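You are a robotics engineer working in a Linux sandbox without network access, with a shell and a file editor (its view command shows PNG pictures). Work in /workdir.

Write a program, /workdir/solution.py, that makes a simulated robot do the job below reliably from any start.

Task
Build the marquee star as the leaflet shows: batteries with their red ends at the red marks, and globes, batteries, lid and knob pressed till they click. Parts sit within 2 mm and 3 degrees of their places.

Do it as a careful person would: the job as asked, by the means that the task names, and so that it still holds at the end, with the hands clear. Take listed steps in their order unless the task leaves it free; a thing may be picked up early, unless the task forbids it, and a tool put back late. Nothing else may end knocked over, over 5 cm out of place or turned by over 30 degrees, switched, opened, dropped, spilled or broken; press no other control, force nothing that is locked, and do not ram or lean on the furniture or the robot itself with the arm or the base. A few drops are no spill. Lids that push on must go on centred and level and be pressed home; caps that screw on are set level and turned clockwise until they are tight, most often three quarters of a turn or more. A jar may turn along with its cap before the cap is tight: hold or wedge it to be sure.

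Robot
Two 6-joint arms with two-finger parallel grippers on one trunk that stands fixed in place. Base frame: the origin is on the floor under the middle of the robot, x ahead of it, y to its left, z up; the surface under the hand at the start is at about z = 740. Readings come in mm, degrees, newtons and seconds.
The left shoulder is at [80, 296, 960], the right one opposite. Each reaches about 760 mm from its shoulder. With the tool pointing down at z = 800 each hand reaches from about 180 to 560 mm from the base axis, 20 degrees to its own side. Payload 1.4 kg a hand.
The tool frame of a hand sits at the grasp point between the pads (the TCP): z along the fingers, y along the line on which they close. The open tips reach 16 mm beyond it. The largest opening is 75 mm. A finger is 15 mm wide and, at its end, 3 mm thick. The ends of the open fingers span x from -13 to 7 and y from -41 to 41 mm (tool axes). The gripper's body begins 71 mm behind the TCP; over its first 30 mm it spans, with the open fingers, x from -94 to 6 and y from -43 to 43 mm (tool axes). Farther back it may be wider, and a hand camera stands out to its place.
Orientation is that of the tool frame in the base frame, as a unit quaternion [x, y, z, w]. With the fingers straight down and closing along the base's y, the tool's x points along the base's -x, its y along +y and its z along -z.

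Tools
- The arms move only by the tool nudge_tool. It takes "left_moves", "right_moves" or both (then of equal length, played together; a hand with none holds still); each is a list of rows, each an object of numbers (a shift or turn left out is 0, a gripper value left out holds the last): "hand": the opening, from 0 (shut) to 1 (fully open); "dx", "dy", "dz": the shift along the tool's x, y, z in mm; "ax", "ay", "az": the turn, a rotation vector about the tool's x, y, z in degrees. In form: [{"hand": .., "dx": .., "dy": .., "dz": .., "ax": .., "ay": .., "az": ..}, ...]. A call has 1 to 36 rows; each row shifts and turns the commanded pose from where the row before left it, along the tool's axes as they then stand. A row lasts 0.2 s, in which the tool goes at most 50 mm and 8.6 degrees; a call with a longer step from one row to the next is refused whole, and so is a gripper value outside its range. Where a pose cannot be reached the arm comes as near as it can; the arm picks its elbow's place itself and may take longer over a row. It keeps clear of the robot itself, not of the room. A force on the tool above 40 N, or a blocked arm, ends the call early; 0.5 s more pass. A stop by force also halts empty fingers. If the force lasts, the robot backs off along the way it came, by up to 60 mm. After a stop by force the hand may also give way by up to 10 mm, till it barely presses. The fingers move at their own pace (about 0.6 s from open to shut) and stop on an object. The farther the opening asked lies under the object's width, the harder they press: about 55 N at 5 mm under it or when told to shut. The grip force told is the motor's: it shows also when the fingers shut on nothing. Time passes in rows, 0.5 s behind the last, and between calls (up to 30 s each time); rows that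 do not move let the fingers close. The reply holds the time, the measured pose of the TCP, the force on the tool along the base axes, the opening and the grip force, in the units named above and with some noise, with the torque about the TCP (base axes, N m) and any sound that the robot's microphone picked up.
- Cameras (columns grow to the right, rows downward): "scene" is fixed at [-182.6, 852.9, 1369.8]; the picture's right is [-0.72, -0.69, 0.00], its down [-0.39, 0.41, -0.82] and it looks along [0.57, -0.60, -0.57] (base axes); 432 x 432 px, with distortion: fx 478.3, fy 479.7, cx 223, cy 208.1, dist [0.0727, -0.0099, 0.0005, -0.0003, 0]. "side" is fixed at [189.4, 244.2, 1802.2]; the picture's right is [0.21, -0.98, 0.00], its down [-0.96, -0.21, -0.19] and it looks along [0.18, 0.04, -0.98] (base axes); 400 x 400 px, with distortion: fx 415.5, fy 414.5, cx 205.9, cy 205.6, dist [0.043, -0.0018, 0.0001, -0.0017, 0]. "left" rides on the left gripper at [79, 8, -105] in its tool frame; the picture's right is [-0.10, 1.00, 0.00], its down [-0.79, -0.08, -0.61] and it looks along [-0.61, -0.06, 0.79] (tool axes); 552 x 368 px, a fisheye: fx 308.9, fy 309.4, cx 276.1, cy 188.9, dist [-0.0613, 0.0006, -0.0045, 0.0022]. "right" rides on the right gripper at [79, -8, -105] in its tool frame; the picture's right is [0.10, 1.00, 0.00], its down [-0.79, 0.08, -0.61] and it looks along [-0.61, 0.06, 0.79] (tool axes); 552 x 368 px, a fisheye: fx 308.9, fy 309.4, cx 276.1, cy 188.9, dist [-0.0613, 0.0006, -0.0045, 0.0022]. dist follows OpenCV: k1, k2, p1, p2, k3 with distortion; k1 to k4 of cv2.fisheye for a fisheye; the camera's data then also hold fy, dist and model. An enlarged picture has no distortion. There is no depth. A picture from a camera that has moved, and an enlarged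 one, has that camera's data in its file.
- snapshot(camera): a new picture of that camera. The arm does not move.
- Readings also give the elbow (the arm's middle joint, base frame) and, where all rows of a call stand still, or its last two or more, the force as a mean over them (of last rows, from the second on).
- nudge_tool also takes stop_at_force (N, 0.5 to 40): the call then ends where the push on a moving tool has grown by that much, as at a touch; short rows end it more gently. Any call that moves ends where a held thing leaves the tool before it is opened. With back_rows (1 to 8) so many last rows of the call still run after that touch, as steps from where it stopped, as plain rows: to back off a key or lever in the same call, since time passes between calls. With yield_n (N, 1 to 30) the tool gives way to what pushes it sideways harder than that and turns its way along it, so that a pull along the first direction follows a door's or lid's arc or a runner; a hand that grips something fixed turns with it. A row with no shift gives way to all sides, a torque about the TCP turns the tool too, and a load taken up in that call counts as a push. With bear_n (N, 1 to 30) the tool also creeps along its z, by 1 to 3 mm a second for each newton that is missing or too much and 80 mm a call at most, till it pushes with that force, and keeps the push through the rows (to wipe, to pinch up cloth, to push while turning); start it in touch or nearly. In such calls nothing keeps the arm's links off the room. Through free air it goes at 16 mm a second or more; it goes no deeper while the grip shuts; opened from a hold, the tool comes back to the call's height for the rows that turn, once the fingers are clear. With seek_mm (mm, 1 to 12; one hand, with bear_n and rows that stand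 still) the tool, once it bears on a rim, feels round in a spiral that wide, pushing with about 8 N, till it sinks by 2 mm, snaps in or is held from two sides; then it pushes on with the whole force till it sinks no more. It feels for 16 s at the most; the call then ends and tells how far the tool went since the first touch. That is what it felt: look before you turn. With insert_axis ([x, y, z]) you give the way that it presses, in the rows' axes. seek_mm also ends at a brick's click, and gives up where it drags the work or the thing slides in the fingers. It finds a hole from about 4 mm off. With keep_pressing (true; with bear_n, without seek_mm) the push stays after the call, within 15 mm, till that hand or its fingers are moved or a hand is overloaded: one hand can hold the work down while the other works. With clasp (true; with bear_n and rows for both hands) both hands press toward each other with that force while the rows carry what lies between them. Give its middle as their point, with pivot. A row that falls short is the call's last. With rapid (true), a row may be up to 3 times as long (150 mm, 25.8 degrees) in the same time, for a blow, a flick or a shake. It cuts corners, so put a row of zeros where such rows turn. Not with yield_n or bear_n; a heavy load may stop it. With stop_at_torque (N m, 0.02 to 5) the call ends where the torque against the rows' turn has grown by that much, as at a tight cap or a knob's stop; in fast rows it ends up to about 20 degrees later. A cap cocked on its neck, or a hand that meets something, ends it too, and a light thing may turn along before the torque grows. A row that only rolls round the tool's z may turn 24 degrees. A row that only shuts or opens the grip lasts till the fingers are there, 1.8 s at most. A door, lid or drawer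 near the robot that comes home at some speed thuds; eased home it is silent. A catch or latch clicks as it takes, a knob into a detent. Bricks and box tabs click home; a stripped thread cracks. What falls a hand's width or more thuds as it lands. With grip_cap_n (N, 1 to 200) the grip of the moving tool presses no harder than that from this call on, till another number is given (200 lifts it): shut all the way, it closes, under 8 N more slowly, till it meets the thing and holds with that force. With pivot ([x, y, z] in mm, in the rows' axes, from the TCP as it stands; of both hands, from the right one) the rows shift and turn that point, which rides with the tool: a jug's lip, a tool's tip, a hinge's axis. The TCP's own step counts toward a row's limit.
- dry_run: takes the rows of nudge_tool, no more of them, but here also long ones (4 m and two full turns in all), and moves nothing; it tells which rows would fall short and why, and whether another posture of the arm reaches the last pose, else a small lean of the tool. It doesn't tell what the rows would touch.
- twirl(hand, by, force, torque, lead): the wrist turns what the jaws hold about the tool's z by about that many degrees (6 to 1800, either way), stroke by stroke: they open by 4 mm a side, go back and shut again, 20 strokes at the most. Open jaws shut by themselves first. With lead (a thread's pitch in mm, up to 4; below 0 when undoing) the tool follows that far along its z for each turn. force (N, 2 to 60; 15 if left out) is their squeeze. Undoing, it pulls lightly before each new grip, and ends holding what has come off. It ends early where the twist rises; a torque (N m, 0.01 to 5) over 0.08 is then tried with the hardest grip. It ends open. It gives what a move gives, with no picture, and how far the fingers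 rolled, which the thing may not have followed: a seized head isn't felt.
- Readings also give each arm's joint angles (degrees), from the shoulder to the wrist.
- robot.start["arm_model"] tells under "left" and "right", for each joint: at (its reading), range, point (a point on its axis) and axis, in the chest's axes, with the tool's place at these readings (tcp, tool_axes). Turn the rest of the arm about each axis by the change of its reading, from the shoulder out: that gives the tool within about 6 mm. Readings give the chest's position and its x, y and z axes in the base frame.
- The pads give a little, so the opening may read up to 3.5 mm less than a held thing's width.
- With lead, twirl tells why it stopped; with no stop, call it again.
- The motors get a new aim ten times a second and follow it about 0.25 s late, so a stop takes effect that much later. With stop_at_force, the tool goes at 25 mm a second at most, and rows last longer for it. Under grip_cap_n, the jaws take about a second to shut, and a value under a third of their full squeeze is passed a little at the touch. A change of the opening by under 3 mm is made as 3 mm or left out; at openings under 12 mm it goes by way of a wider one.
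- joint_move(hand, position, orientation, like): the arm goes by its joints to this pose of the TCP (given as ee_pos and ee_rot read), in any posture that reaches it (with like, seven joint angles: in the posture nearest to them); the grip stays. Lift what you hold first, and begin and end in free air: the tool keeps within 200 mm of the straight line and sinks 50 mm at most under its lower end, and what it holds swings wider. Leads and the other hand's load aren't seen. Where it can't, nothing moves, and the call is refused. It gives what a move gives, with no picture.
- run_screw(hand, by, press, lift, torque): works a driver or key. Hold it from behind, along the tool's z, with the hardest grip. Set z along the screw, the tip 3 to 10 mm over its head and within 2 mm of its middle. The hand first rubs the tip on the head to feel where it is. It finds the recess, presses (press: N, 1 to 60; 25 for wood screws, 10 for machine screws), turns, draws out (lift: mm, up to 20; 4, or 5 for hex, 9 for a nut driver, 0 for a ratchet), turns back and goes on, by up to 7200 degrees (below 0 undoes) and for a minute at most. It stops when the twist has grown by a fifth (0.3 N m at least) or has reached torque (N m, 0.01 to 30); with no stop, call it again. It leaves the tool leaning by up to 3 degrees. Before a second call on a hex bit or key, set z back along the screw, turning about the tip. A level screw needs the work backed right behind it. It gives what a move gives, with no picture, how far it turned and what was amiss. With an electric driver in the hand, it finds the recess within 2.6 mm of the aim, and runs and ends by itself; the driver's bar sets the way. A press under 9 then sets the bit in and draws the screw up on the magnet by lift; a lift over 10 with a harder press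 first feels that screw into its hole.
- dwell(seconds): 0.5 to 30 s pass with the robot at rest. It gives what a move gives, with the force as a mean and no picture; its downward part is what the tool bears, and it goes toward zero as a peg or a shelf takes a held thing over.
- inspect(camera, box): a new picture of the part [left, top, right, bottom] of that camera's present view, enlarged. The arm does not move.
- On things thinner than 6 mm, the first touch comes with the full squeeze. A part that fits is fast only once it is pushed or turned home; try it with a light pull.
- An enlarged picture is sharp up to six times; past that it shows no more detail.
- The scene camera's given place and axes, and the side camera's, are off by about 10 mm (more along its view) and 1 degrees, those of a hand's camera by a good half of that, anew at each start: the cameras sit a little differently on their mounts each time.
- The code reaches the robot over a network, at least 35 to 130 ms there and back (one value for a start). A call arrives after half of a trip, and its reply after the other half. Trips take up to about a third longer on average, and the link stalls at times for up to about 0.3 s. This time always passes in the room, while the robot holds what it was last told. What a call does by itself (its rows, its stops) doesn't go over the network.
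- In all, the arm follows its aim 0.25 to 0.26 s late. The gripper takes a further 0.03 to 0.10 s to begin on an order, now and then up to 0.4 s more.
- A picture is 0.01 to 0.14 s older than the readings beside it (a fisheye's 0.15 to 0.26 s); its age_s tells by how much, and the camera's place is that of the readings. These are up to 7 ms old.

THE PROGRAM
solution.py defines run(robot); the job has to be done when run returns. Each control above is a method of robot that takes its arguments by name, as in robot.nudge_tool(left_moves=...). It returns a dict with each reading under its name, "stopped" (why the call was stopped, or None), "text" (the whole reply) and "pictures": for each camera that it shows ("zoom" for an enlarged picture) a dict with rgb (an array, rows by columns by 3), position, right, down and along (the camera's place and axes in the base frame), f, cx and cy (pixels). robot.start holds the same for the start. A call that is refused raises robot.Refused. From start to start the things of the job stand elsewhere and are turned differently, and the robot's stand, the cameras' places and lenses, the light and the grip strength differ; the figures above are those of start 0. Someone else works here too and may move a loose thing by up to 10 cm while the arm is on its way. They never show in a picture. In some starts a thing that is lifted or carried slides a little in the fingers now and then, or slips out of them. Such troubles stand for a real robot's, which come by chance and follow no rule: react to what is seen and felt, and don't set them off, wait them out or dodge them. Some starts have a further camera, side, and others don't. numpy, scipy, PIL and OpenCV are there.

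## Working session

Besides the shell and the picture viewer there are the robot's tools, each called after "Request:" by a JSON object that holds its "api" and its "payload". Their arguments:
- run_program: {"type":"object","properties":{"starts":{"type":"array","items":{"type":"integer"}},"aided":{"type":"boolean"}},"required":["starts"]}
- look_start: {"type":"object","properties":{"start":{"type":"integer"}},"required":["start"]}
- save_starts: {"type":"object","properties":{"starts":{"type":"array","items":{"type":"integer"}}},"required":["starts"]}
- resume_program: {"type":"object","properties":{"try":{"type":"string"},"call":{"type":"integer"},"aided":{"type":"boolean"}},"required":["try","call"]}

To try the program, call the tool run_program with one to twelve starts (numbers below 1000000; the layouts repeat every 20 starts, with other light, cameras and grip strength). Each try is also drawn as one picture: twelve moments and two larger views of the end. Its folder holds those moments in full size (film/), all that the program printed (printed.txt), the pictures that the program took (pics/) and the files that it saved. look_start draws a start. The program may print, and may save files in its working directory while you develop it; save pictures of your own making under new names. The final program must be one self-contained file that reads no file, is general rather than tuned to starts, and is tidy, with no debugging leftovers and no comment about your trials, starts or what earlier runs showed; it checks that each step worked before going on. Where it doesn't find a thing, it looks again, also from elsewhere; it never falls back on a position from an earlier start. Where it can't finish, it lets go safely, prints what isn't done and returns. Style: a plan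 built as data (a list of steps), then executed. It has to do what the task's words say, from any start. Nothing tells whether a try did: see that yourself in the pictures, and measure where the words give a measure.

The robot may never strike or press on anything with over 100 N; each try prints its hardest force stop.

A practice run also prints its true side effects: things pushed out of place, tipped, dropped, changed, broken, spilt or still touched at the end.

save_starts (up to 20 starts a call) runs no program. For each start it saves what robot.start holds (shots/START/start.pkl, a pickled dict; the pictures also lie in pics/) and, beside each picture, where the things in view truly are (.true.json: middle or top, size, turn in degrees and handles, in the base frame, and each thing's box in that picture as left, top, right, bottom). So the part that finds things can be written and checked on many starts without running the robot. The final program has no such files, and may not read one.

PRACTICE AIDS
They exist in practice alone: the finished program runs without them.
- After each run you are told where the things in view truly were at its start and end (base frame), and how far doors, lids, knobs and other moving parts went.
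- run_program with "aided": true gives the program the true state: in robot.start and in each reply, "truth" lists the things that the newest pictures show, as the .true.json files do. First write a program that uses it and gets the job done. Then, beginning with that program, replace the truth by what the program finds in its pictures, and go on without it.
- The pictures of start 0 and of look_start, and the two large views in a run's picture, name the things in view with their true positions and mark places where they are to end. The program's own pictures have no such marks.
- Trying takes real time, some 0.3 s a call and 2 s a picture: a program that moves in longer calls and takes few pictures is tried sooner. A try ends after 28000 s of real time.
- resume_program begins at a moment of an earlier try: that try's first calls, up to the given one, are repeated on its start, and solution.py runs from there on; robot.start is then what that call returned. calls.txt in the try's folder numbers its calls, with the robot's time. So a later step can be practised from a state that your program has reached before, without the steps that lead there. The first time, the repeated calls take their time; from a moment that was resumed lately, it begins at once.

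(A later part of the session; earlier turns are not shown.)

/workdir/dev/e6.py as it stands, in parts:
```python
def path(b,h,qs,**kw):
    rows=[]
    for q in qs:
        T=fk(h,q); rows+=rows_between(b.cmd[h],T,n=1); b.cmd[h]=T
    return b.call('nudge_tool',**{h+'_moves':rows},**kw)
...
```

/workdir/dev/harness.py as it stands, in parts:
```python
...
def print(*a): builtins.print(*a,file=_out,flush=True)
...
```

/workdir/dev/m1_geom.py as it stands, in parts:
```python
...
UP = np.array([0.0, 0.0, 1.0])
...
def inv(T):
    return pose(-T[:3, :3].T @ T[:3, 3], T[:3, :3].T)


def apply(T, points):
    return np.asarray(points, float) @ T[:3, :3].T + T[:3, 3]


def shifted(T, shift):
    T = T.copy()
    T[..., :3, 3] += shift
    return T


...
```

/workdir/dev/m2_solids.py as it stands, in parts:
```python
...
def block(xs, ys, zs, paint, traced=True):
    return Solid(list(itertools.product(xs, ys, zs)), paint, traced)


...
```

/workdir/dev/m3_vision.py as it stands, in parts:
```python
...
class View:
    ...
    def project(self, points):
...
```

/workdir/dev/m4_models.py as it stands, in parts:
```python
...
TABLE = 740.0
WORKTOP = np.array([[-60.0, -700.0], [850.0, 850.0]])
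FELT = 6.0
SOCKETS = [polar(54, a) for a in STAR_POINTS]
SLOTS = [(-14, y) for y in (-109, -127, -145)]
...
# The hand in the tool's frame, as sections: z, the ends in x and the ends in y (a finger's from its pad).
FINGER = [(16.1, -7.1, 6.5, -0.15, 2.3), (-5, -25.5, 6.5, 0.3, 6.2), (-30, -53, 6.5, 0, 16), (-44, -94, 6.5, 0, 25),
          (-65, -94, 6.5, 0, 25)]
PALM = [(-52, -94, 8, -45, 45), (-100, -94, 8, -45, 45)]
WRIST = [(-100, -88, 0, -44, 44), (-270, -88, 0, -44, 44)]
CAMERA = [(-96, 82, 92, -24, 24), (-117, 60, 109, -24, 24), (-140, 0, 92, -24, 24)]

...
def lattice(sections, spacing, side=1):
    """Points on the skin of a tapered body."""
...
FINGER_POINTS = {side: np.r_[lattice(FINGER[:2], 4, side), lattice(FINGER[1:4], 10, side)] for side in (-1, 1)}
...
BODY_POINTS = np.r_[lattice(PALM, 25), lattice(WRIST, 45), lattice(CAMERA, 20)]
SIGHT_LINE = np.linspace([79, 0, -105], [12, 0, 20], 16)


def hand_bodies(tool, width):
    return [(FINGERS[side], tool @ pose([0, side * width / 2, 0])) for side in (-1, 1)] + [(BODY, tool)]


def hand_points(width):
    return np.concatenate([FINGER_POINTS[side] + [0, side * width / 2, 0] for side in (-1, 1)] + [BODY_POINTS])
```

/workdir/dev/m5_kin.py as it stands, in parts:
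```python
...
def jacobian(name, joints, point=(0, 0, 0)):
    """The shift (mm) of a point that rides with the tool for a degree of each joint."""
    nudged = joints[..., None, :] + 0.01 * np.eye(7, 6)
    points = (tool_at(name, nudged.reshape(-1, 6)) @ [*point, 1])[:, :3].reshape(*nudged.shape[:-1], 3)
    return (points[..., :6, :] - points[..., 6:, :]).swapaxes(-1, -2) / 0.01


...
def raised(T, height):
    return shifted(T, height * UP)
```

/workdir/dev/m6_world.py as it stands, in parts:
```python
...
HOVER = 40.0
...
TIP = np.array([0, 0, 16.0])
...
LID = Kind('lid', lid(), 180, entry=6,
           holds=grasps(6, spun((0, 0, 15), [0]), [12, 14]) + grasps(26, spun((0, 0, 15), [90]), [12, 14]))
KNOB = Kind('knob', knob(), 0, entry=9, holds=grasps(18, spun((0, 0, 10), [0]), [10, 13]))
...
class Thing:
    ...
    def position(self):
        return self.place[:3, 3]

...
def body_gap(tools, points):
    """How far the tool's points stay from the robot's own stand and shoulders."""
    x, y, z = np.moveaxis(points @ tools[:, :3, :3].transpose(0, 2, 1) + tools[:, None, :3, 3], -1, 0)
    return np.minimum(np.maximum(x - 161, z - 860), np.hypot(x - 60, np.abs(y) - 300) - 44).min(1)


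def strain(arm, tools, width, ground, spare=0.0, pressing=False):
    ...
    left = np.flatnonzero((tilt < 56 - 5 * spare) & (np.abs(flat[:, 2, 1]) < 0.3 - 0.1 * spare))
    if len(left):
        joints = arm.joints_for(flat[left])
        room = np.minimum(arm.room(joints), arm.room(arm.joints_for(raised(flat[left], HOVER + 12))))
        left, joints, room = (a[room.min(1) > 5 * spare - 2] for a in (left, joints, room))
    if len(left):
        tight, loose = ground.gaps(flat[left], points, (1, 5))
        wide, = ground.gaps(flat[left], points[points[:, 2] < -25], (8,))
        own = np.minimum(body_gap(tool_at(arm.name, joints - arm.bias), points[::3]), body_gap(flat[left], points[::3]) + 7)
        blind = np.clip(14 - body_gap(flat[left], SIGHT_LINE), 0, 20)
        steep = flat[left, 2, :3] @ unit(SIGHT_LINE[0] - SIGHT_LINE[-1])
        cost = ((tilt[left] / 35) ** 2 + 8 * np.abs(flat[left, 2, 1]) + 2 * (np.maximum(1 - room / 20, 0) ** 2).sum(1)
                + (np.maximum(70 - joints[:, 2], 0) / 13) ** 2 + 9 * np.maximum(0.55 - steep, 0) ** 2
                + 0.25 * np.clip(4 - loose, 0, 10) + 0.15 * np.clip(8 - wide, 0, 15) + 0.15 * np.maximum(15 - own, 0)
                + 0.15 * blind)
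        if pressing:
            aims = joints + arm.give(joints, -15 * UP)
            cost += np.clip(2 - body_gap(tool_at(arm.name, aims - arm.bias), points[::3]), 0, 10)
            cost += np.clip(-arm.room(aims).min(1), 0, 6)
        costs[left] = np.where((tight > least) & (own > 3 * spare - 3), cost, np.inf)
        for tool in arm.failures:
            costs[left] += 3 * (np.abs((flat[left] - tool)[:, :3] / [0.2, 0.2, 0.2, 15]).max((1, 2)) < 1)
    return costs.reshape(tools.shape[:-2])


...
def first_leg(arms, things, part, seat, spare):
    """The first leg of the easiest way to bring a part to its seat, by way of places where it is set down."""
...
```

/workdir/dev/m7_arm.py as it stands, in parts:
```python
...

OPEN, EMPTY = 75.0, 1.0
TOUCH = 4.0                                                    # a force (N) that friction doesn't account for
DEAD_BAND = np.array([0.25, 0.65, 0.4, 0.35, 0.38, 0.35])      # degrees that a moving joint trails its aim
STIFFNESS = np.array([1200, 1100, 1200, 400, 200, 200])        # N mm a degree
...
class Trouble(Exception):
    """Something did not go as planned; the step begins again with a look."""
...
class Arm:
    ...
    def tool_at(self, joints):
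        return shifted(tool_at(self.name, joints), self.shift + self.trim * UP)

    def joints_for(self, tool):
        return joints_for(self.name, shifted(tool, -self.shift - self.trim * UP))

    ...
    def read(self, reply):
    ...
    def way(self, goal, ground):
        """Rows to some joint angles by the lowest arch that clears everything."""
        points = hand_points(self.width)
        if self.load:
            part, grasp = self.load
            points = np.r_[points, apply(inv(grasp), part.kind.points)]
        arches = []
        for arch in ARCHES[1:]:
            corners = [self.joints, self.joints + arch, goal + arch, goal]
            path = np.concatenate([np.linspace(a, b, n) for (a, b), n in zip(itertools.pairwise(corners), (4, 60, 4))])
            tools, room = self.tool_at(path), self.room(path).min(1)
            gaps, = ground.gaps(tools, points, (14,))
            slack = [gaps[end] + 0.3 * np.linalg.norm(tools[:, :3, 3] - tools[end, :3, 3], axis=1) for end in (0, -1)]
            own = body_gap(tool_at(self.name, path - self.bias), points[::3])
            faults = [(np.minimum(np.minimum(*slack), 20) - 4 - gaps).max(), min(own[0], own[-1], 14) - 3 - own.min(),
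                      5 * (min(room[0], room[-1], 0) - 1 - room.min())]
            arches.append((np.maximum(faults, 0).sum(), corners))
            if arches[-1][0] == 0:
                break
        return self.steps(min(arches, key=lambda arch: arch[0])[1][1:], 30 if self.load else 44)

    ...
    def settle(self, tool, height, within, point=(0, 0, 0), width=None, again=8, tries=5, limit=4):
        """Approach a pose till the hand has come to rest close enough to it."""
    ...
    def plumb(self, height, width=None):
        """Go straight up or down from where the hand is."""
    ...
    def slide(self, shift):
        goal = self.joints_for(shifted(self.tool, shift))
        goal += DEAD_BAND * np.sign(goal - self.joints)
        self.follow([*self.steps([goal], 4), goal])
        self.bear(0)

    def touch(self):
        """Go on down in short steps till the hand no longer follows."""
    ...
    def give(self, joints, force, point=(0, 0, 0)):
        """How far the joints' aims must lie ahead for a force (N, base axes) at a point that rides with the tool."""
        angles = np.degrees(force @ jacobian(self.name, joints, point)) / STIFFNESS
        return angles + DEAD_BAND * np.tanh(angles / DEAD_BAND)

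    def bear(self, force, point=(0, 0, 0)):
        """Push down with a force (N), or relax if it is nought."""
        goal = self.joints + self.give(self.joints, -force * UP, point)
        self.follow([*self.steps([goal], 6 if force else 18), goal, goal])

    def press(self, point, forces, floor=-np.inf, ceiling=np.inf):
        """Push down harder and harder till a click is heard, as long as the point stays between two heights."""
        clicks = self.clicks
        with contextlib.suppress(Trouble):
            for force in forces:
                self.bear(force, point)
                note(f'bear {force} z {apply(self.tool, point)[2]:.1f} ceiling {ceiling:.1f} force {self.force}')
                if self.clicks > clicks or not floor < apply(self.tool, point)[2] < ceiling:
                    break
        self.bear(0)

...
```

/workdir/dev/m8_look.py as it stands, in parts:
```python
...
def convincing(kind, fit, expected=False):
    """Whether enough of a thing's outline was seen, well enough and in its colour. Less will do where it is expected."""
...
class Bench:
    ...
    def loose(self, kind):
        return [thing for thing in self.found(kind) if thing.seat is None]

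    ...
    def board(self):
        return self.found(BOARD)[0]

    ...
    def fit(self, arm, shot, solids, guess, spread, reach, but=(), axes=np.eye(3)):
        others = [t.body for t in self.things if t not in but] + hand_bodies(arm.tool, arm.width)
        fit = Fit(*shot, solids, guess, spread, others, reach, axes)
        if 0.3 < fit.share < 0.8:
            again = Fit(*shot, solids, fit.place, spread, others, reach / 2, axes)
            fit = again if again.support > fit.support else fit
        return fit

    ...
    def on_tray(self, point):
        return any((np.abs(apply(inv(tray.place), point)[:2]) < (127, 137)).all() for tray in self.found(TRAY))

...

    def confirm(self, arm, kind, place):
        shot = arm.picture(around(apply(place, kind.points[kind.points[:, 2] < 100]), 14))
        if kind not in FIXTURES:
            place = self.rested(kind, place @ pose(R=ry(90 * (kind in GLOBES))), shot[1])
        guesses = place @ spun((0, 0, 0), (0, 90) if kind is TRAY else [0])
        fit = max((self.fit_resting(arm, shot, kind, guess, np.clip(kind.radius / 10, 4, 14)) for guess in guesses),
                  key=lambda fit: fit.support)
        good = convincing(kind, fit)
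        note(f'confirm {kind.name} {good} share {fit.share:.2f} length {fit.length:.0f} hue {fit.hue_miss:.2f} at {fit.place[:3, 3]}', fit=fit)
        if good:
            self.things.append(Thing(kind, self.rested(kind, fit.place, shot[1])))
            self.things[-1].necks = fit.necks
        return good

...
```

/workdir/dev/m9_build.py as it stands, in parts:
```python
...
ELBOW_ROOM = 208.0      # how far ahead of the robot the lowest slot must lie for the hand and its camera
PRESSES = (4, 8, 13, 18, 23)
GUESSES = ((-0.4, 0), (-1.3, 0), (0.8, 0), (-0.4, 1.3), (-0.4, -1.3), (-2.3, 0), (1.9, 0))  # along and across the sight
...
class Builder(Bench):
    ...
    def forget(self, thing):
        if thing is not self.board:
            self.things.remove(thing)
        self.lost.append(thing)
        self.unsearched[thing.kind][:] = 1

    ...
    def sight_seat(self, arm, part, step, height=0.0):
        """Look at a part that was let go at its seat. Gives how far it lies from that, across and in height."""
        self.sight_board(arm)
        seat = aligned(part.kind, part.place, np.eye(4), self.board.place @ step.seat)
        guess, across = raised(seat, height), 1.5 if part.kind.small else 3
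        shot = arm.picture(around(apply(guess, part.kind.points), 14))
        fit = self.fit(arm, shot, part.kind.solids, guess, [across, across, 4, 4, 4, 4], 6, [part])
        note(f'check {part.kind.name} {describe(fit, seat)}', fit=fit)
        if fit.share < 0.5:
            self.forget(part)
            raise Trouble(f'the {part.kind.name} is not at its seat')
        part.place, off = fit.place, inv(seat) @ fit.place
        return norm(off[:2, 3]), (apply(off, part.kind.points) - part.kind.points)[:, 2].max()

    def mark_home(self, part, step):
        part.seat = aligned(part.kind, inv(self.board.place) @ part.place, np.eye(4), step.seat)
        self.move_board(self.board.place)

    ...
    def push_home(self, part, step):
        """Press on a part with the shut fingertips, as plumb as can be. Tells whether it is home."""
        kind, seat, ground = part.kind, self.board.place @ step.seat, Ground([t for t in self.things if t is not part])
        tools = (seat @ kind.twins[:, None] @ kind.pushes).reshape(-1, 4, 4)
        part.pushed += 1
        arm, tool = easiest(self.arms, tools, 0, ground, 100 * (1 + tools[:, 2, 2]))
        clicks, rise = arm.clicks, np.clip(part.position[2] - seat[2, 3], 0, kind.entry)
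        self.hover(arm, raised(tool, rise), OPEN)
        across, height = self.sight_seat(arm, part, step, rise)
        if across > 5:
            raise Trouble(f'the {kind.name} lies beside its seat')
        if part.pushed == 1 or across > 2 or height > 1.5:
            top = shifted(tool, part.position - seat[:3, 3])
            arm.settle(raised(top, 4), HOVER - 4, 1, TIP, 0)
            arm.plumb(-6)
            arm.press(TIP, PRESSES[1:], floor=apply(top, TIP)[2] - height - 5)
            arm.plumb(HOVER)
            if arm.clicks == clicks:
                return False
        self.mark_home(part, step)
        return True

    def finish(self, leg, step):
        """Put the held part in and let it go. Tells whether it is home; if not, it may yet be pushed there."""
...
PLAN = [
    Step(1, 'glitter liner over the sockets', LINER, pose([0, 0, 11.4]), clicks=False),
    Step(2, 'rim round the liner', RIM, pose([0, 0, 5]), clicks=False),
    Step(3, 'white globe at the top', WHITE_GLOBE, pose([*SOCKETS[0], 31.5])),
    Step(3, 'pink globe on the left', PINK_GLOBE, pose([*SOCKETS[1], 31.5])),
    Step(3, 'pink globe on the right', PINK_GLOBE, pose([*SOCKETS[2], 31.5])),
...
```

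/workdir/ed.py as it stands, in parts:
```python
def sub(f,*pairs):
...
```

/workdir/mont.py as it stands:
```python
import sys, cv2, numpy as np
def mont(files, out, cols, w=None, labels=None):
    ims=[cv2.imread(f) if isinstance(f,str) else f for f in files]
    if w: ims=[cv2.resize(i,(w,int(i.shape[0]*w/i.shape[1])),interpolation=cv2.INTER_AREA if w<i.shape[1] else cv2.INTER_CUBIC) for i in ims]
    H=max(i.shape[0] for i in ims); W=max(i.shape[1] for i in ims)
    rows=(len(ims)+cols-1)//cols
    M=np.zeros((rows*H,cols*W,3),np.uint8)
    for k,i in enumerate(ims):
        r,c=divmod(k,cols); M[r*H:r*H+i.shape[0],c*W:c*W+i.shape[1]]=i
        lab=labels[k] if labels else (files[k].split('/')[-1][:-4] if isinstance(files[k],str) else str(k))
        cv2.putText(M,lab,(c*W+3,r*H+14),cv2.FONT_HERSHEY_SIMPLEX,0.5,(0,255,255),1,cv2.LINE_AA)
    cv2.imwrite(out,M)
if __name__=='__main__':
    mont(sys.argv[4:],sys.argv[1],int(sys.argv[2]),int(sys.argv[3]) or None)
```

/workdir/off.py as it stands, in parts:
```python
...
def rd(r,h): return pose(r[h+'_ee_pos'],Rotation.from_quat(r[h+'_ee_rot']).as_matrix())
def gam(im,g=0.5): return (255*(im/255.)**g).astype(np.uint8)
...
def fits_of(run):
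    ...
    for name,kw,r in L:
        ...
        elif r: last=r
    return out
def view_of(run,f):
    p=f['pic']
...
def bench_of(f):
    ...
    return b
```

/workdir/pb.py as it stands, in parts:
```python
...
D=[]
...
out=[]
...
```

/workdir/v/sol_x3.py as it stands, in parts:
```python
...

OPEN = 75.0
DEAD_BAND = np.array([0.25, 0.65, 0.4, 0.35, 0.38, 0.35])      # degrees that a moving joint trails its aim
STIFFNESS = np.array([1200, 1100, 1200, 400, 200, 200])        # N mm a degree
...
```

```bash
cd /workdir && python3 pb.py | grep -v "^free\|^cam" | cut -c1-130; sed -n 40,80p off.py; cat > pb2.py <<'EOF'
exec(open('off.py').read())
groups={'finger':np.concatenate([FINGER_POINTS[s]+[0,s*10,0] for s in(-1,1)]),'palm':lattice(PALM,10),'wrist':lattice(WRIST,15),'cam':lattice(CAMERA,5)}
for run in sorted(glob.glob('runs/02[6-9]*')+glob.glob('runs/030*')):
    if not os.path.exists(run+'/log.pkl') or "robot's body" not in open(run+'/out.txt').read(): continue
    L=[l for l in pickle.load(open(run+'/log.pkl','rb')) if l[0]!='fit']
    for i,(n,kw,r) in enumerate(L):
        if n=='nudge_tool' and "robot's body" in r['text']:
            h='left' if 'left_moves' in kw else 'right'; T=rd(r,h)
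            best=None
            for g,p in groups.items():
                P=apply(T,p); d=np.maximum(P[:,0]-161,P[:,2]-860); j=d.argmin()
                if best is None or d[j]<best[0]: best=(d[j],g,P[j],p[j])
            print(run[5:],i+1,h,T[:3,3],'x',T[:3,0],np.delete(r[h+'_joint angles'],2),'%.0f'%best[0],*best[1:],r[h+'_wrist_force'])
EOF
python3 pb2.py | cut -c1-230 | awk '{k=$1; c[k]++; if(c[k]<8) print}'
```

```text
Counter({'ok': 236, "the arm would meet the robot's body": 204})
finger -8.6 14 right [ 152.41 -200.25  846.5 ] [-94.  35. -44.] [-0.1  -0.05 -0.99]
finger -7.0 15 right [ 154.03 -162.99  846.72] [-94.  35. -44.] [-0.1   0.14 -0.99]
finger -8.9 18 right [ 152.12 -122.67  849.44] [-94.  35. -44.] [-0.4  -0.13 -0.91]
finger -9.8 18 right [151.21 -98.48 847.72] [-85.8  33.2 -41.2] [-0.34  0.2  -0.92]
finger -11.2 19 right [149.75 -91.84 848.83] [-94.  35. -44.] [-0.33 -0.09 -0.94]
finger -5.9 13 left [155.06  15.79 847.5 ] [-94. -35. -44.] [-0.08  0.03 -1.  ]
finger -7.9 17 left [153.1  136.58 852.13] [-85.8 -33.2 -41.2] [-0.32 -0.13 -0.94]
finger -6.4 13 left [154.62 154.92 850.05] [-94. -35. -44.] [-0.18  0.2  -0.96]
palm -5.1 16 left [153.55 -32.89 854.85] [-94. -45. -52.] [-0.27  0.12 -0.95]
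palm -4.2 14 left [153.71 -15.52 855.78] [-94. -45. -52.] [-0.22  0.15 -0.96]
palm -5.5 15 left [151.52 203.53 854.48] [-94. -45. -52.] [-0.1  -0.1  -0.99]
    return out

def read_joints(name,reply):
    angles = np.delete(reply[f'{name}_joint angles'], 2)
    J, miss = jacobian(name, angles), reply[f'{name}_ee_pos'] - tool_at(name, angles)[:3, 3]
    return angles + J.T @ np.linalg.solve(J @ J.T + 11 * np.eye(3), miss)
def fits_of(run):
    L=pickle.load(open(f'runs/{run}/log.pkl','rb')); out={}; last=None; kw0=None; pic=None; tr=None
    for name,kw,r in L:
        if name=='fit': out[kw['n']]=dict(kw,pic=pic,reply=last,hand=kw0['camera'],truth=tr)
        elif name in('inspect','snapshot'): kw0=kw; pic=list(r['pictures'].values())[0]; tr=r.get('truth')
        elif r: last=r
    return out
def view_of(run,f):
    p=f['pic']
    if 'jpg' in p: return View(dict(p,rgb=cv2.imdecode(p['jpg'],1)))
    for q in glob.glob(f"runs/{run}/pics/*.json"):
        d=json.load(open(q))
        if 'f' in d and all(np.allclose(d[k],p[k]) for k in('f','cx','cy','position')): return View(loadpic(q[:-5]+'.png'))
def note(*a,**k): pass
def bench_of(f):
    st=pickle.load(open(f'runs/{f}.pkl','rb')); K={k.name:k for k in [*STOCK,HOLDERS,STAND]}
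    b=Builder.__new__(Builder); b.things=[]; b.lost=[]; b.arms=[]; b.cleared=True; b.unsearched={k:np.ones(len(SEARCH_GRID)) for k in STOCK}
    for n,p,s in st['things']: t=Thing(K[n],p); t.seat=s; b.things.append(t)
    for d in st['arms']:
        a=Arm.__new__(Arm); vars(a).update(d); a.lens=View.__new__(View); vars(a.lens).update(d['lens']); a.load=None; b.arms.append(a)
    return b
027_start1 348 left [222.  186.4 816.3] x [ 0.11  0.99 -0.12] [ 40.5  -1.5 145.6  32.   84.1 -55.5] 13 palm [173.42 155.32 873.33] [-43. -45. -52.] [-0.9, 0.5, 1.2]
027_start1 476 right [229.4 113.6 774. ] x [-0.85  0.44  0.28] [56.5 56.9 72.7 56.7 74.3 82.4] 29 cam [188.92 147.99 888.63] [ 82.    4.8 -96. ] [0.3, -0.7, 16.3]
027_start1 482 right [217.2  76.7 773.6] x [-0.85  0.48  0.22] [56.7 57.7 71.7 66.9 78.9 83.2] 19 cam [179.65 154.03 877.84] [ 92.  24. -96.] [-0.8, -0.6, 14.1]
027_start1 485 right [217.1  73.9 773.7] x [-0.86  0.48  0.19] [57.2 57.2 72.2 67.1 80.5 83.7] 16 cam [176.57 152.97 875.49] [ 92.  24. -96.] [1.2, 1.0, 12.6]
028_start10 158 left [255.  161.2 789.6] x [ 0.61  0.77 -0.18] [ 38.5   9.6 141.4  28.   79.4 -89.5] 7 palm [167.73 124.39 857.37] [-94. -45. -52.] [-0.4, 0.0, 1.6]
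029_start12 390 left [305.9 283.1 754.9] x [-0.99  0.01 -0.16] [  2.3  19.9 139.9  10.9  88.    1.5] 18 cam [179.2  265.56 853.82] [ 109.  -24. -117.] [-0.6, 0.7, 20.7]
029_start16 376 left [174.3 165.7 822.8] x [-0.99  0.08  0.14] [ 35.5   4.5 141.1  39.3  82.8  30.5] 4 finger [164.7  153.16 808.54] [  6.5 -12.3  16.1] [0.8, -0.7, 0.3]
029_start16 389 left [176.  166.4 822. ] x [-0.99  0.08  0.13] [ 35.1   4.3 141.4  38.6  82.8  30.2] 6 finger [166.52 153.74 807.77] [  6.5 -12.3  16.1] [-1.0, 0.6, 1.4]
029_start16 403 left [175.4 165.3 822.6] x [-0.99  0.09  0.13] [ 35.5   4.3 141.2  38.8  82.9  30.4] 5 finger [165.87 152.73 808.32] [  6.5 -12.3  16.1] [-0.2, 0.4, 0.3]
029_start16 416 left [175.6 166.6 821.7] x [-0.99  0.09  0.13] [ 35.5   4.4 141.2  38.9  83.2  30.3] 5 finger [166.07 154.09 807.37] [  6.5 -12.3  16.1] [-0.1, -0.7, -0.3]
029_start16 430 right [174.7 190.6 834.1] x [-1.    0.04  0.04] [70.9 60.  48.3 68.4 86.5 73.4] 6 finger [167.03 179.78 817.46] [  6.5 -12.3  16.1] [0.3, 1.5, 0.8]
029_start16 444 left [175.8 167.4 820.1] x [-0.99  0.09  0.13] [ 35.5   4.9 141.3  38.6  83.6  30.4] 5 finger [166.24 155.06 805.64] [  6.5 -12.3  16.1] [1.1, 0.1, -0.3]
029_start16 531 right [174.4 191.8 828.7] x [-1.    0.04  0.05] [71.  62.2 45.4 70.2 86.6 73.6] 6 finger [166.67 180.73 812.26] [  6.5 -12.3  16.1] [0.4, -0.6, 1.3]
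030_start21 415 right [227.2 114.6 773.6] x [-0.78  0.59  0.23] [57.6 52.  81.  49.9 76.7 93.9] 26 cam [181.65 150.98 885.69] [ 82.   -4.8 -96. ] [0.1, -1.0, 11.2]
030_start21 423 left [214.6 125.5 819.1] x [-0.55  0.83  0.  ] [ 49.3  13.4 129.   37.9  89.3  -7.2] 12 palm [173.38 107.52 871.74] [  8. -45. -52.] [0.0, 0.9, 0.8]
030_start36 410 right [238.5 159.5 775.9] x [-0.84  0.47  0.27] [58.6 60.  65.7 53.3 74.5 88.1] 30 cam [178.73 162.33 889.64] [ 82. -24. -96.] [0.3, -0.7, 16.0]
030_start56 496 left [217.4 148.  786.1] x [ 0.02  0.99 -0.17] [ 49.    5.7 148.   16.4  86.5 -41.7] 5 palm [166.12  66.31 859.25] [-94.  -45.  -61.6] [-0.9, 1.6, 6.4]
030_start56 535 right [222.5 116.3 775.9] x [-0.82  0.45  0.34] [55.9 51.2 84.9 43.7 69.7 85. ] 33 cam [170.48 113.37 893.38] [ 82. -24. -96.] [-1.1, -1.5, 14.1]
030_start56 539 right [216.8 119.1 829.5] x [-0.16 -0.99 -0.04] [ 69.4  54.6  58.7  65.   86.8 -11.2] 22 finger [183.07 116.31 874.86] [  6.5  35.  -44. ] [-1.3, -1.2, -0.1]
030_start56 540 right [215.9 120.  830.2] x [ 0.01 -1.   -0.04] [ 70.4  54.4  58.9  65.3  86.6 -20.5] 21 finger [181.77 211.6  879.62] [-94.  35. -44.] [0.3, 1.2, 0.4]
030_start56 541 right [215.1 116.9 825.7] x [ 0.01 -1.   -0.04] [ 70.3  54.2  60.4  64.4  86.7 -20.2] 19 palm [172.74 106.52 879.46] [  8.  45. -52.] [1.3, 1.8, 0.2]
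030_start56 542 right [216.2 118.9 831. ] x [ 0.01 -1.   -0.04] [ 70.4  53.9  59.5  65.   87.2 -19.9] 21 finger [182.13 210.63 880.21] [-94.  35. -44.] [-0.2, -1.1, -0.4]
030_start56 543 right [215.5 115.1 816.1] x [ 0.01 -0.99 -0.14] [ 69.2  48.2  73.1  52.4  83.7 -21.5] 13 palm [173.77 115.68 871.49] [ -9.  45. -52.] [0.6, 2.0, 0.7]
```

```bash
cd /workdir && cat > pb3.py <<'EOF'
exec(open('off.py').read())
groups={'finger':np.concatenate([FINGER_POINTS[s]+[0,s*10,0] for s in(-1,1)]),'palm':lattice(PALM,10),'wrist':lattice(WRIST,15),'cam':lattice(CAMERA,5)}
for run in sorted(glob.glob('runs/02[7-9]*')+glob.glob('runs/030*')):
    if not os.path.exists(run+'/log.pkl') or "robot's body" not in open(run+'/out.txt').read(): continue
    L=[l for l in pickle.load(open(run+'/log.pkl','rb')) if l[0]!='fit']
    for i,(n,kw,r) in enumerate(L):
        if n=='nudge_tool' and "robot's body" in r['text'] and r[('left' if 'left_moves' in kw else 'right')+'_wrist_force'][2]>5:
            h='left' if 'left_moves' in kw else 'right'; T=rd(r,h); q=np.delete(r[h+'_joint angles'],2)
            F=r[h+'_wrist_force'][2]
            a=np.degrees((-F*UP)@jacobian(h,q,(0,0,22)))/STIFFNESS; aim=q+a+DEAD_BAND*np.tanh(a/DEAD_BAND); C=tool_at(h,aim)
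            best=None
            for g,p in groups.items():
                P=apply(C,p); d=np.maximum(P[:,0]-161,P[:,2]-860); j=d.argmin()
                if best is None or d[j]<best[0]: best=(d[j],g,P[j],p[j])
            print(run[5:],i+1,h,F,C[:3,3],aim,'%.0f'%best[0],*best[1:],'elbow',r[h+'_elbow'])
            print('     ',[l for l in r['text'].split('\n') if 'body' in l])
EOF
python3 pb3.py | cut -c1-230; python3 - <<'EOF'
import pickle
s=pickle.load(open('/workdir/shots/0/start.pkl','rb')); print(s['arm_model']['right'])
EOF
```

```text
027_start1 476 right 16.3 [224.84  68.27 705.68] [56.5  63.71 75.74 55.03 82.21 82.88] -12 cam [149.18 114.04 841.06] [ 109.  -24. -117.] elbow [192.9, -98.9, 1103.9]
      ["right hand out of reach, approached as far as the arm can: row 1 (row 1: the arm would meet the robot's body; short by 15.0 mm and 2.0 degrees)"]
027_start1 482 right 14.1 [218.2   48.57 722.39] [56.7  63.16 73.89 63.9  84.63 84.34] -11 cam [147.88 108.57 848.51] [ 105.6  -24.  -112.8] elbow [193.0, -97.0, 1101.0]
      ["right hand out of reach, approached as far as the arm can: row 2 (row 2: the arm would meet the robot's body; short by 17.0 mm and 2.0 degrees)"]
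027_start1 485 right 12.6 [217.25  49.46 728.12] [57.2  62.12 74.19 64.34 85.36 84.77] -13 cam [148.44 104.11 844.38] [  98.8  -24.  -104.4] elbow [191.0, -96.9, 1103.0]
      ["right hand out of reach, approached as far as the arm can: row 2 (row 2: the arm would meet the robot's body; short by 7.0 mm and 0.0 degrees)"]
029_start12 390 left 20.7 [264.85 288.43 731.72] [  2.3   24.87 142.71  10.79  89.16   1.16] -9 cam [152.18 268.46 845.97] [ 109.  -24. -117.] elbow [170.0, 296.0, 1207.9]
      ["left hand out of reach, approached as far as the arm can: row 5 (row 5: the arm would meet the robot's body; short by 4.0 mm and 1.0 degrees)"]
030_start21 415 right 11.2 [222.13  80.33 724.35] [57.6  56.91 83.37 49.41 81.89 94.22] -10 cam [150.73 130.8  847.51] [ 102.2  -24.  -108.6] elbow [182.0, -107.1, 1123.0]
      ["right hand out of reach, approached as far as the arm can: row 2 (row 2: the arm would meet the robot's body; short by 5.0 mm and 1.0 degrees)"]
030_start36 410 right 16.0 [229.22 103.67 695.37] [58.6  67.42 69.26 53.52 82.29 87.92] -12 cam [148.91 147.51 828.69] [ 109.  -24. -117.] elbow [189.9, -87.9, 1092.0]
      ["right hand out of reach, approached as far as the arm can: row 5 (row 5: the arm would meet the robot's body; short by 5.0 mm and 1.0 degrees)"]
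030_start56 496 left 6.4 [203.66 159.6  775.94] [ 49.     7.49 149.33  16.79  85.6  -41.51] -5 palm [156.42  75.26 848.82] [-94.  -45.  -61.6] elbow [90.1, 265.0, 1223.1]
      ["left hand out of reach, approached as far as the arm can: row 1 (row 1: the arm would meet the robot's body; short by 4.0 mm and 1.0 degrees)"]
030_start56 535 right 14.1 [216.09  70.65 713.04] [55.9  57.18 87.77 43.49 77.58 84.79] -14 cam [146.97 100.41 844.  ] [ 102.2  -24.  -108.6] elbow [185.9, -112.9, 1124.9]
      ["right hand out of reach, approached as far as the arm can: row 4 (row 4: the arm would meet the robot's body; short by 3.0 mm and 0.0 degrees)"]
{'at': [44.96, 18.63, 0.0, 88.11, 73.12, 90.29, 44.78], 'range': [[-148.0, 173.0], [-88.0, 118.0], [0.0, 0.0], [2.0, 175.0], [-88.0, 88.0], [2.0, 178.0], [-118.0, 118.0]], 'point': [[60.0, -300.0, -40.9], [74.1, -285.8, 0.0], [74.1, -285.8, 0.0], [133.8, -226.3, 250.2], [312.0, -48.2, 237.1], [340.1, -20.2, 163.2], [312.4, -48.2, 127.8]], 'axis': [[0.0, 0.0, 1.0], [-0.7067, 0.7076, 0.0], [0.0, 0.0, 0.0], [-0.7067, 0.7076, 0.0], [-0.7067, 0.7076, 0.0], [-0.7076, -0.7067, -0.0024], [0.0053, -0.0019, -1.0]], 'slides': [False, False, False, False, False, False, False], 'tcp': [269.1, -48.6, -3.5], 'tool_axes': [[-1.0, -0.0033, -0.0053], [-0.0033, 1.0, -0.0019], [0.0053, -0.0019, -1.0]]}
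```

View /workdir/runs/030_start21/film.png

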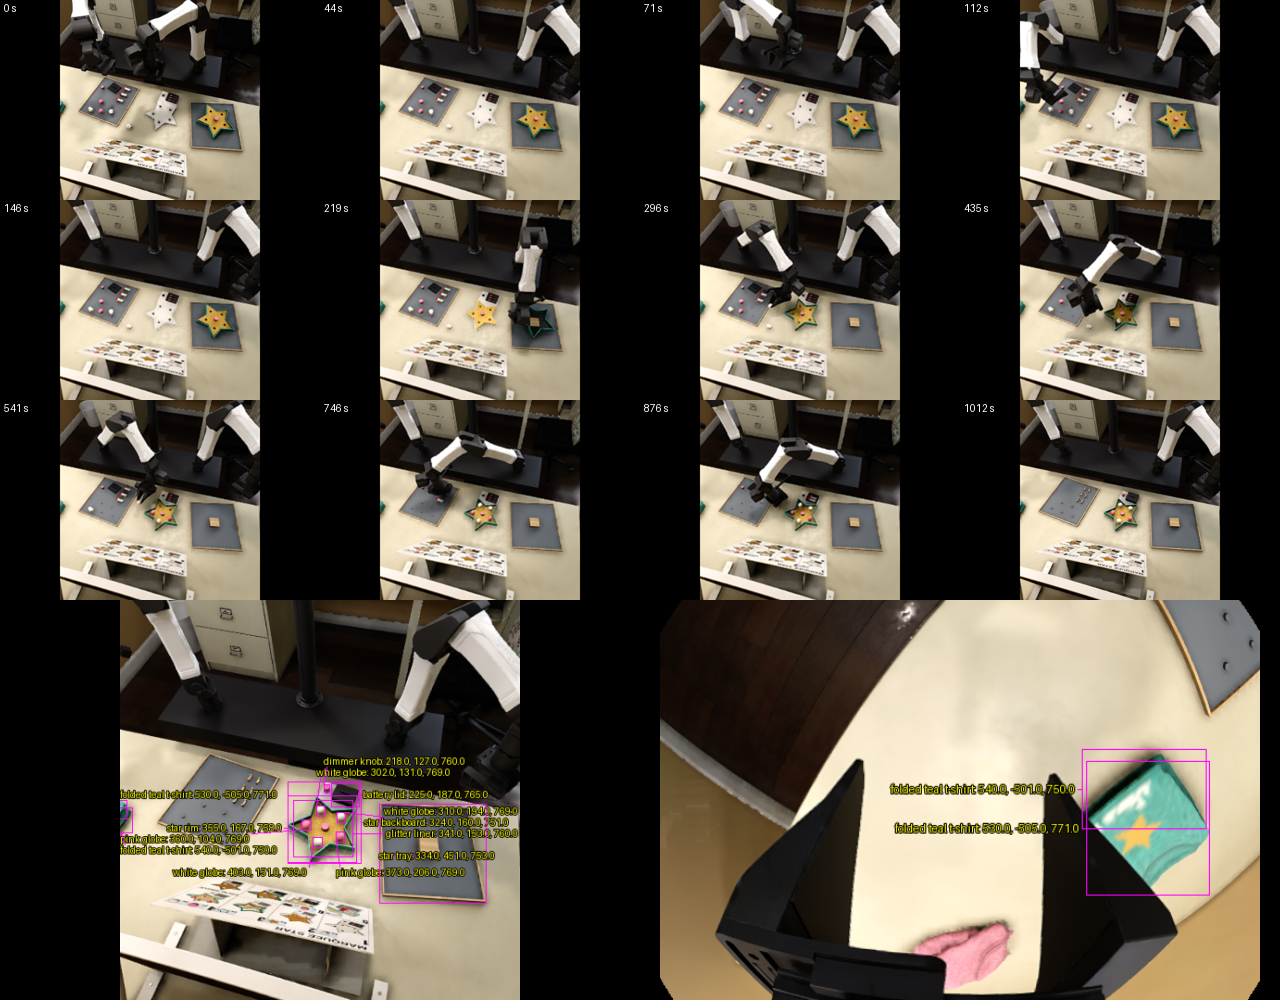

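```bash
cd /workdir && cat > pb4.py <<'EOF'
exec(open('off.py').read())
b=bench_of('030_start21/c11')
for a in b.arms: a.failures=[]; a.trim=0
step=PLAN[-1]; part=b.loose(KNOB)[0]
leg=first_leg(b.arms,b.things,part,b.board.place@step.seat,1)
arm=leg.arm; print(leg.cost,leg.put,arm.bias)
q=arm.joints_for(leg.put[None]); aims=q+arm.give(q,-15*UP); print(q,aims)
pts=hand_points(27)
C=tool_at(arm.name,aims-arm.bias); print(C,body_gap(C,pts[::3]),body_gap(C,pts))
EOF
python3 pb4.py
```

```text
0.42491416642949126 [[ -0.78   0.6   -0.17 221.47]
 [  0.59   0.8    0.12 128.25]
 [  0.21  -0.01  -0.98 774.99]
 [  0.     0.     0.     1.  ]] [ 0.22 -0.78  0.18 -3.79  1.05  1.27]
[[57.94 52.2  79.66 47.42 77.73 95.19]] [[57.94 58.82 82.93 47.89 83.97 95.24]]
[[[ -0.79   0.57  -0.23 214.76]
  [  0.61   0.78  -0.14  64.89]
  [  0.1   -0.25  -0.96 708.81]
  [  0.     0.     0.     1.  ]]] [4.76] [-18.36]
```

```bash
cd /workdir && cat ed.py && python3 - <<'EOF'
exec(open('ed.py').read())
sub('m6','''    return np.minimum(np.maximum(x - 161, z - 860), np.hypot(x - 60, np.abs(y) - 300) - 44).min(1)
''','''    return np.minimum(np.maximum(x - PLINTH[0], z - PLINTH[1]), np.hypot(x - 60, np.abs(y) - 300) - 44).min(1)
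''','''        own = np.minimum(body_gap(tool_at(arm.name, joints - arm.bias), points[::3]), body_gap(flat[left], points[::3]) + 7)
''','''        read = tool_at(arm.name, joints - arm.bias)
        own = np.min([body_gap(read, points), body_gap(flat[left], points) + 5,
                      body_gap(raised(read, HOVER - 5), hand_points(OPEN))], 0)
''','''            aims = joints + arm.give(joints, -15 * UP)
            cost += np.clip(2 - body_gap(tool_at(arm.name, aims - arm.bias), points[::3]), 0, 10)
''','''            aims = joints + arm.give(joints, -18 * UP)
            cost += 0.5 * np.clip(-body_gap(tool_at(arm.name, aims - arm.bias), points), 0, 30)
''','''blind = np.clip(14 - body_gap(flat[left], SIGHT_LINE), 0, 20)''','''blind = np.clip(18 - body_gap(flat[left], SIGHT_LINE), 0, 20)''')
sub('m4','''FELT = 6.0
''','''PLINTH = (158.0, 853.0)     # the front and the top of the robot's own stand
FELT = 6.0
''','''FINGER = [(16.1''','''OPEN = 75.0
FINGER = [(16.1''')
sub('m7','OPEN, EMPTY = 75.0, 1.0\n','EMPTY = 1.0                                                    # an opening that holds nothing\n',
"own = body_gap(tool_at(self.name, path - self.bias), points[::3])","own = body_gap(tool_at(self.name, path - self.bias), points)")
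EOF
grep -n "::3" dev/m*.py; cat > pb5.py <<'EOF'
exec(open('off.py').read())
f=fits_of('030_start33')
for n in (148,153,156,149):
    x=f[n]; v=view_of('030_start33',x); cam=x['camera']
    im=gam(v.image,0.6)[:,:,::-1].copy()
    for (X,Z),c in (((150,845),(0,255,0)),((158,853),(0,255,255)),((165,860),(0,0,255))):
        P=np.array([[X,y,Z] for y in np.arange(60,320,1.)])
        for u in v.project(apply(inv(cam),P)): cv2.circle(im,tuple(np.int32(u)),1,c,-1)
    cv2.imwrite(f'v/p{n}.png',cv2.resize(im,(520,520)))
cv2.imwrite('v/a.png',np.hstack([cv2.imread(f'v/p{n}.png') for n in (148,153,149)]))
EOF
python3 pb5.py
```

```text
def sub(f,*pairs):
    import glob
    f=glob.glob(f'dev/{f}*.py')[0] if not f.endswith('.py') else f
    s=open(f).read()
    for a,b in zip(pairs[::2],pairs[1::2]):
        assert a in s,(f,a)
        s=s.replace(a,b)
    open(f,'w').write(s)
dev/m8_look.py:33:    joints, points = arm.joints_for(tools), hand_points(OPEN)[::3]
```

View /workdir/v/a.png

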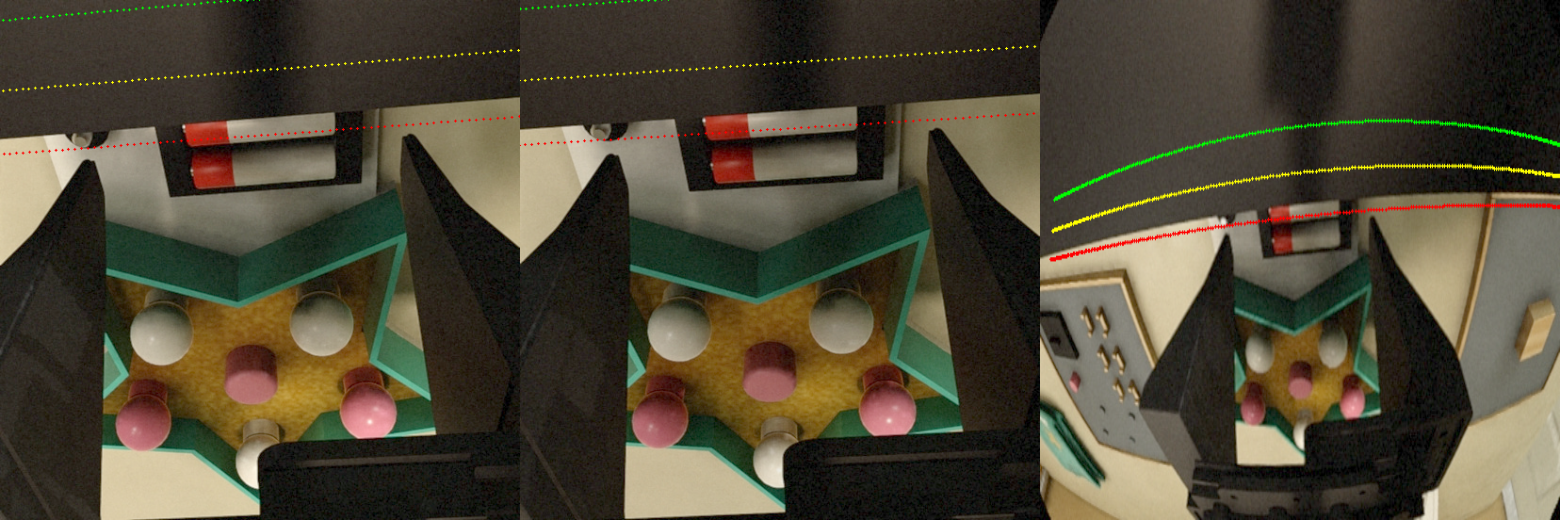

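```bash
cd /workdir && python3 - <<'EOF'
exec(open('ed.py').read())
sub('m4','PLINTH = (158.0, 853.0)','PLINTH = (161.0, 860.0)')
EOF
cat > pb6.py <<'EOF'
exec(open('off.py').read())
D=pickle.load(open('probe_d.pkl','rb'))
for cam in (CAMERA,[(-103,80,86,-20,20),(-119,60,100,-20,20),(-140,0,88,-20,20)],[(-105,78,84,-20,20),(-119,60,98,-20,20),(-140,0,88,-20,20)],[(-104,80,85,-18,18),(-117,60,96,-18,18),(-140,0,88,-18,18)]):
    P=np.r_[hand_points(20)[:-len(lattice(CAMERA,20))],lattice(cam,20)]
    lim=[];free=[]
    for name,tools,k in D:
        g=body_gap(tools,P)
        if k is None: free.append(g.min())
        else: lim.append((g[k]+g[k-1])/2)
    print(len(P),np.percentile(lim,[0,2,10,50,90,98,100]),np.percentile(free,[0,2,10]))
EOF
python3 pb6.py
```

```text
418 [-22.6  -20.44 -17.86 -13.85  -8.26  -5.7   -2.62] [-21.79 -19.33  -8.91]
416 [-16.17 -11.75  -9.99  -6.85  -3.19  -0.82   3.45] [-13.14 -10.81  -2.72]
408 [-14.21  -9.59  -8.26  -4.7   -0.56   2.08   5.98] [-12.77  -9.57  -1.41]
400 [-14.25 -10.21  -8.79  -5.66  -1.54   0.29   5.95] [-11.36  -7.62  -0.27]
```

```bash
cd /workdir && python3 - <<'EOF'
exec(open('ed.py').read())
sub('m4','CAMERA = [(-96, 82, 92, -24, 24), (-117, 60, 109, -24, 24), (-140, 0, 92, -24, 24)]','CAMERA = [(-103, 80, 86, -20, 20), (-119, 60, 100, -20, 20), (-140, 0, 88, -20, 20)]',
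'''SIGHT_LINE = np.linspace([79, 0, -105], [12, 0, 20], 16)
''','''SIGHT_LINE = np.linspace([79, 0, -105], [12, 0, 20], 16)
PLINTH_BODY = [block((-160, PLINTH[0] + 4), (-450, 450), (TABLE, PLINTH[1]), 'black', False)], np.eye(4)
''')
sub('m6','blind = np.clip(18 -','blind = np.clip(14 -','body_gap(flat[left], points) + 5,','body_gap(flat[left], points) + 4,',
'cost += 0.5 * np.clip(-body_gap(tool_at(arm.name, aims - arm.bias), points), 0, 30)','cost += 0.5 * np.clip(-body_gap(tool_at(arm.name, aims - arm.bias), points), 0, 24)')
sub('m8','hand_points(OPEN)[::3]','hand_points(OPEN)',
'''others = [t.body for t in self.things if t not in but] + hand_bodies(arm.tool, arm.width)''','''others = [t.body for t in self.things if t not in but] + hand_bodies(arm.tool, arm.width) + [PLINTH_BODY]''',
'''    def confirm(self, arm, kind, place):
''','''    def confirm(self, arm, kind, place):
        """Off the trays the lid must stand out well, since dark floor beyond the table's edge can look like it."""
''','''        good = convincing(kind, fit)
''','''        good = convincing(kind, fit) and (kind is not LID or fit.share > 0.86 or self.on_tray(fit.place[:3, 3]))
''')
sub('m7','''        """Push down harder and harder till a click is heard, as long as the point stays between two heights."""
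        clicks = self.clicks
''','''        """Push down harder and harder till a click is heard, as long as the point stays between two heights.

        Tells whether the point bore all the forces without either happening.
        """
        clicks, borne = self.clicks, None
''','''                    break
        self.bear(0)
''','''                    break
                borne = force
        self.bear(0)
        return borne == forces[-1]
''')
sub('m9','PRESSES = (4, 8, 13, 18, 23)','PRESSES = (4, 8, 13, 18, 23, 28)',
'''        """Look at a part that was let go at its seat. Gives how far it lies from that, across and in height."""''',
'''        """Look at a part that was let go at its seat. Gives how far it lies from that, across and in height.

        If the robot's stand hides it, it is taken to lie where it was let go.
        """''',
'''        if fit.share < 0.5:
            self.forget(part)
            raise Trouble(f'the {part.kind.name} is not at its seat')
        part.place, off = fit.place, inv(seat) @ fit.place
''','''        hidden = fit.length < 1.5 * part.kind.radius
        if fit.share < 0.5 and not hidden:
            self.forget(part)
            raise Trouble(f'the {part.kind.name} is not at its seat')
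        part.place = guess if hidden else fit.place
        off = inv(seat) @ part.place
''',
'''        """Press on a part with the shut fingertips, as plumb as can be. Tells whether it is home."""''',
'''        """Press on a part with the shut fingertips, as plumb as can be.

        Tells whether it is home: it clicks, or it already lies at its seat and the hardest push doesn't move it.
        """''',
'''        clicks, rise = arm.clicks, np.clip(part.position[2] - seat[2, 3], 0, kind.entry)
''','''        clicks, rise = arm.clicks, np.clip(part.position[2] - seat[2, 3], 0, kind.entry)
        arm.failures.append(tool)
''',
'''        if part.pushed == 1 or across > 2 or height > 1.5:
            top = shifted(tool, part.position - seat[:3, 3])
            arm.settle(raised(top, 4), HOVER - 4, 1, TIP, 0)
            arm.plumb(-6)
            arm.press(TIP, PRESSES[1:], floor=apply(top, TIP)[2] - height - 5)
            arm.plumb(HOVER)
            if arm.clicks == clicks:
                return False
        self.mark_home(part, step)
        return True
''','''        top = shifted(tool, part.position - seat[:3, 3])
        arm.settle(raised(top, 4), HOVER - 4, 1, TIP, 0)
        arm.plumb(-6)
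        borne = arm.press(TIP, PRESSES[1:], floor=apply(top, TIP)[2] - height - 6)
        home = arm.clicks > clicks or (borne and part.pushed > 1 and across < 2 and height < 1.5)
        if home:
            arm.failures.pop()
            self.mark_home(part, step)
        arm.plumb(HOVER)
        return home
''')
EOF
grep -h "check \(battery\|knob\|lid\|white\|pink\)" runs/02[89]*/out.txt runs/030*/out.txt | awk '{for(i=1;i<=NF;i++) if($i=="length") print $4,$(i+1)}' | sort | awk '{a[$1]=a[$1]" "$2} END{for(k in a) print k,a[k]}' | fold -w 200
```

```text
battery  106 113 119 120 120 121 121 121 122 123 123 123 123 123 123 124 124 125 125 125 125 125 125 125 125 125 126 126 127 127 127 128 128 128 129 129 129 129 129 129 129 130 130 130 130 130 130 130
 130 130 131 131 131 133 137 137 44 79 80 81 83 83 83 84 85 85 85 85 86 86 86 86 86 87 87 87 87 88 88 90
lid  182
knob  61 62
```

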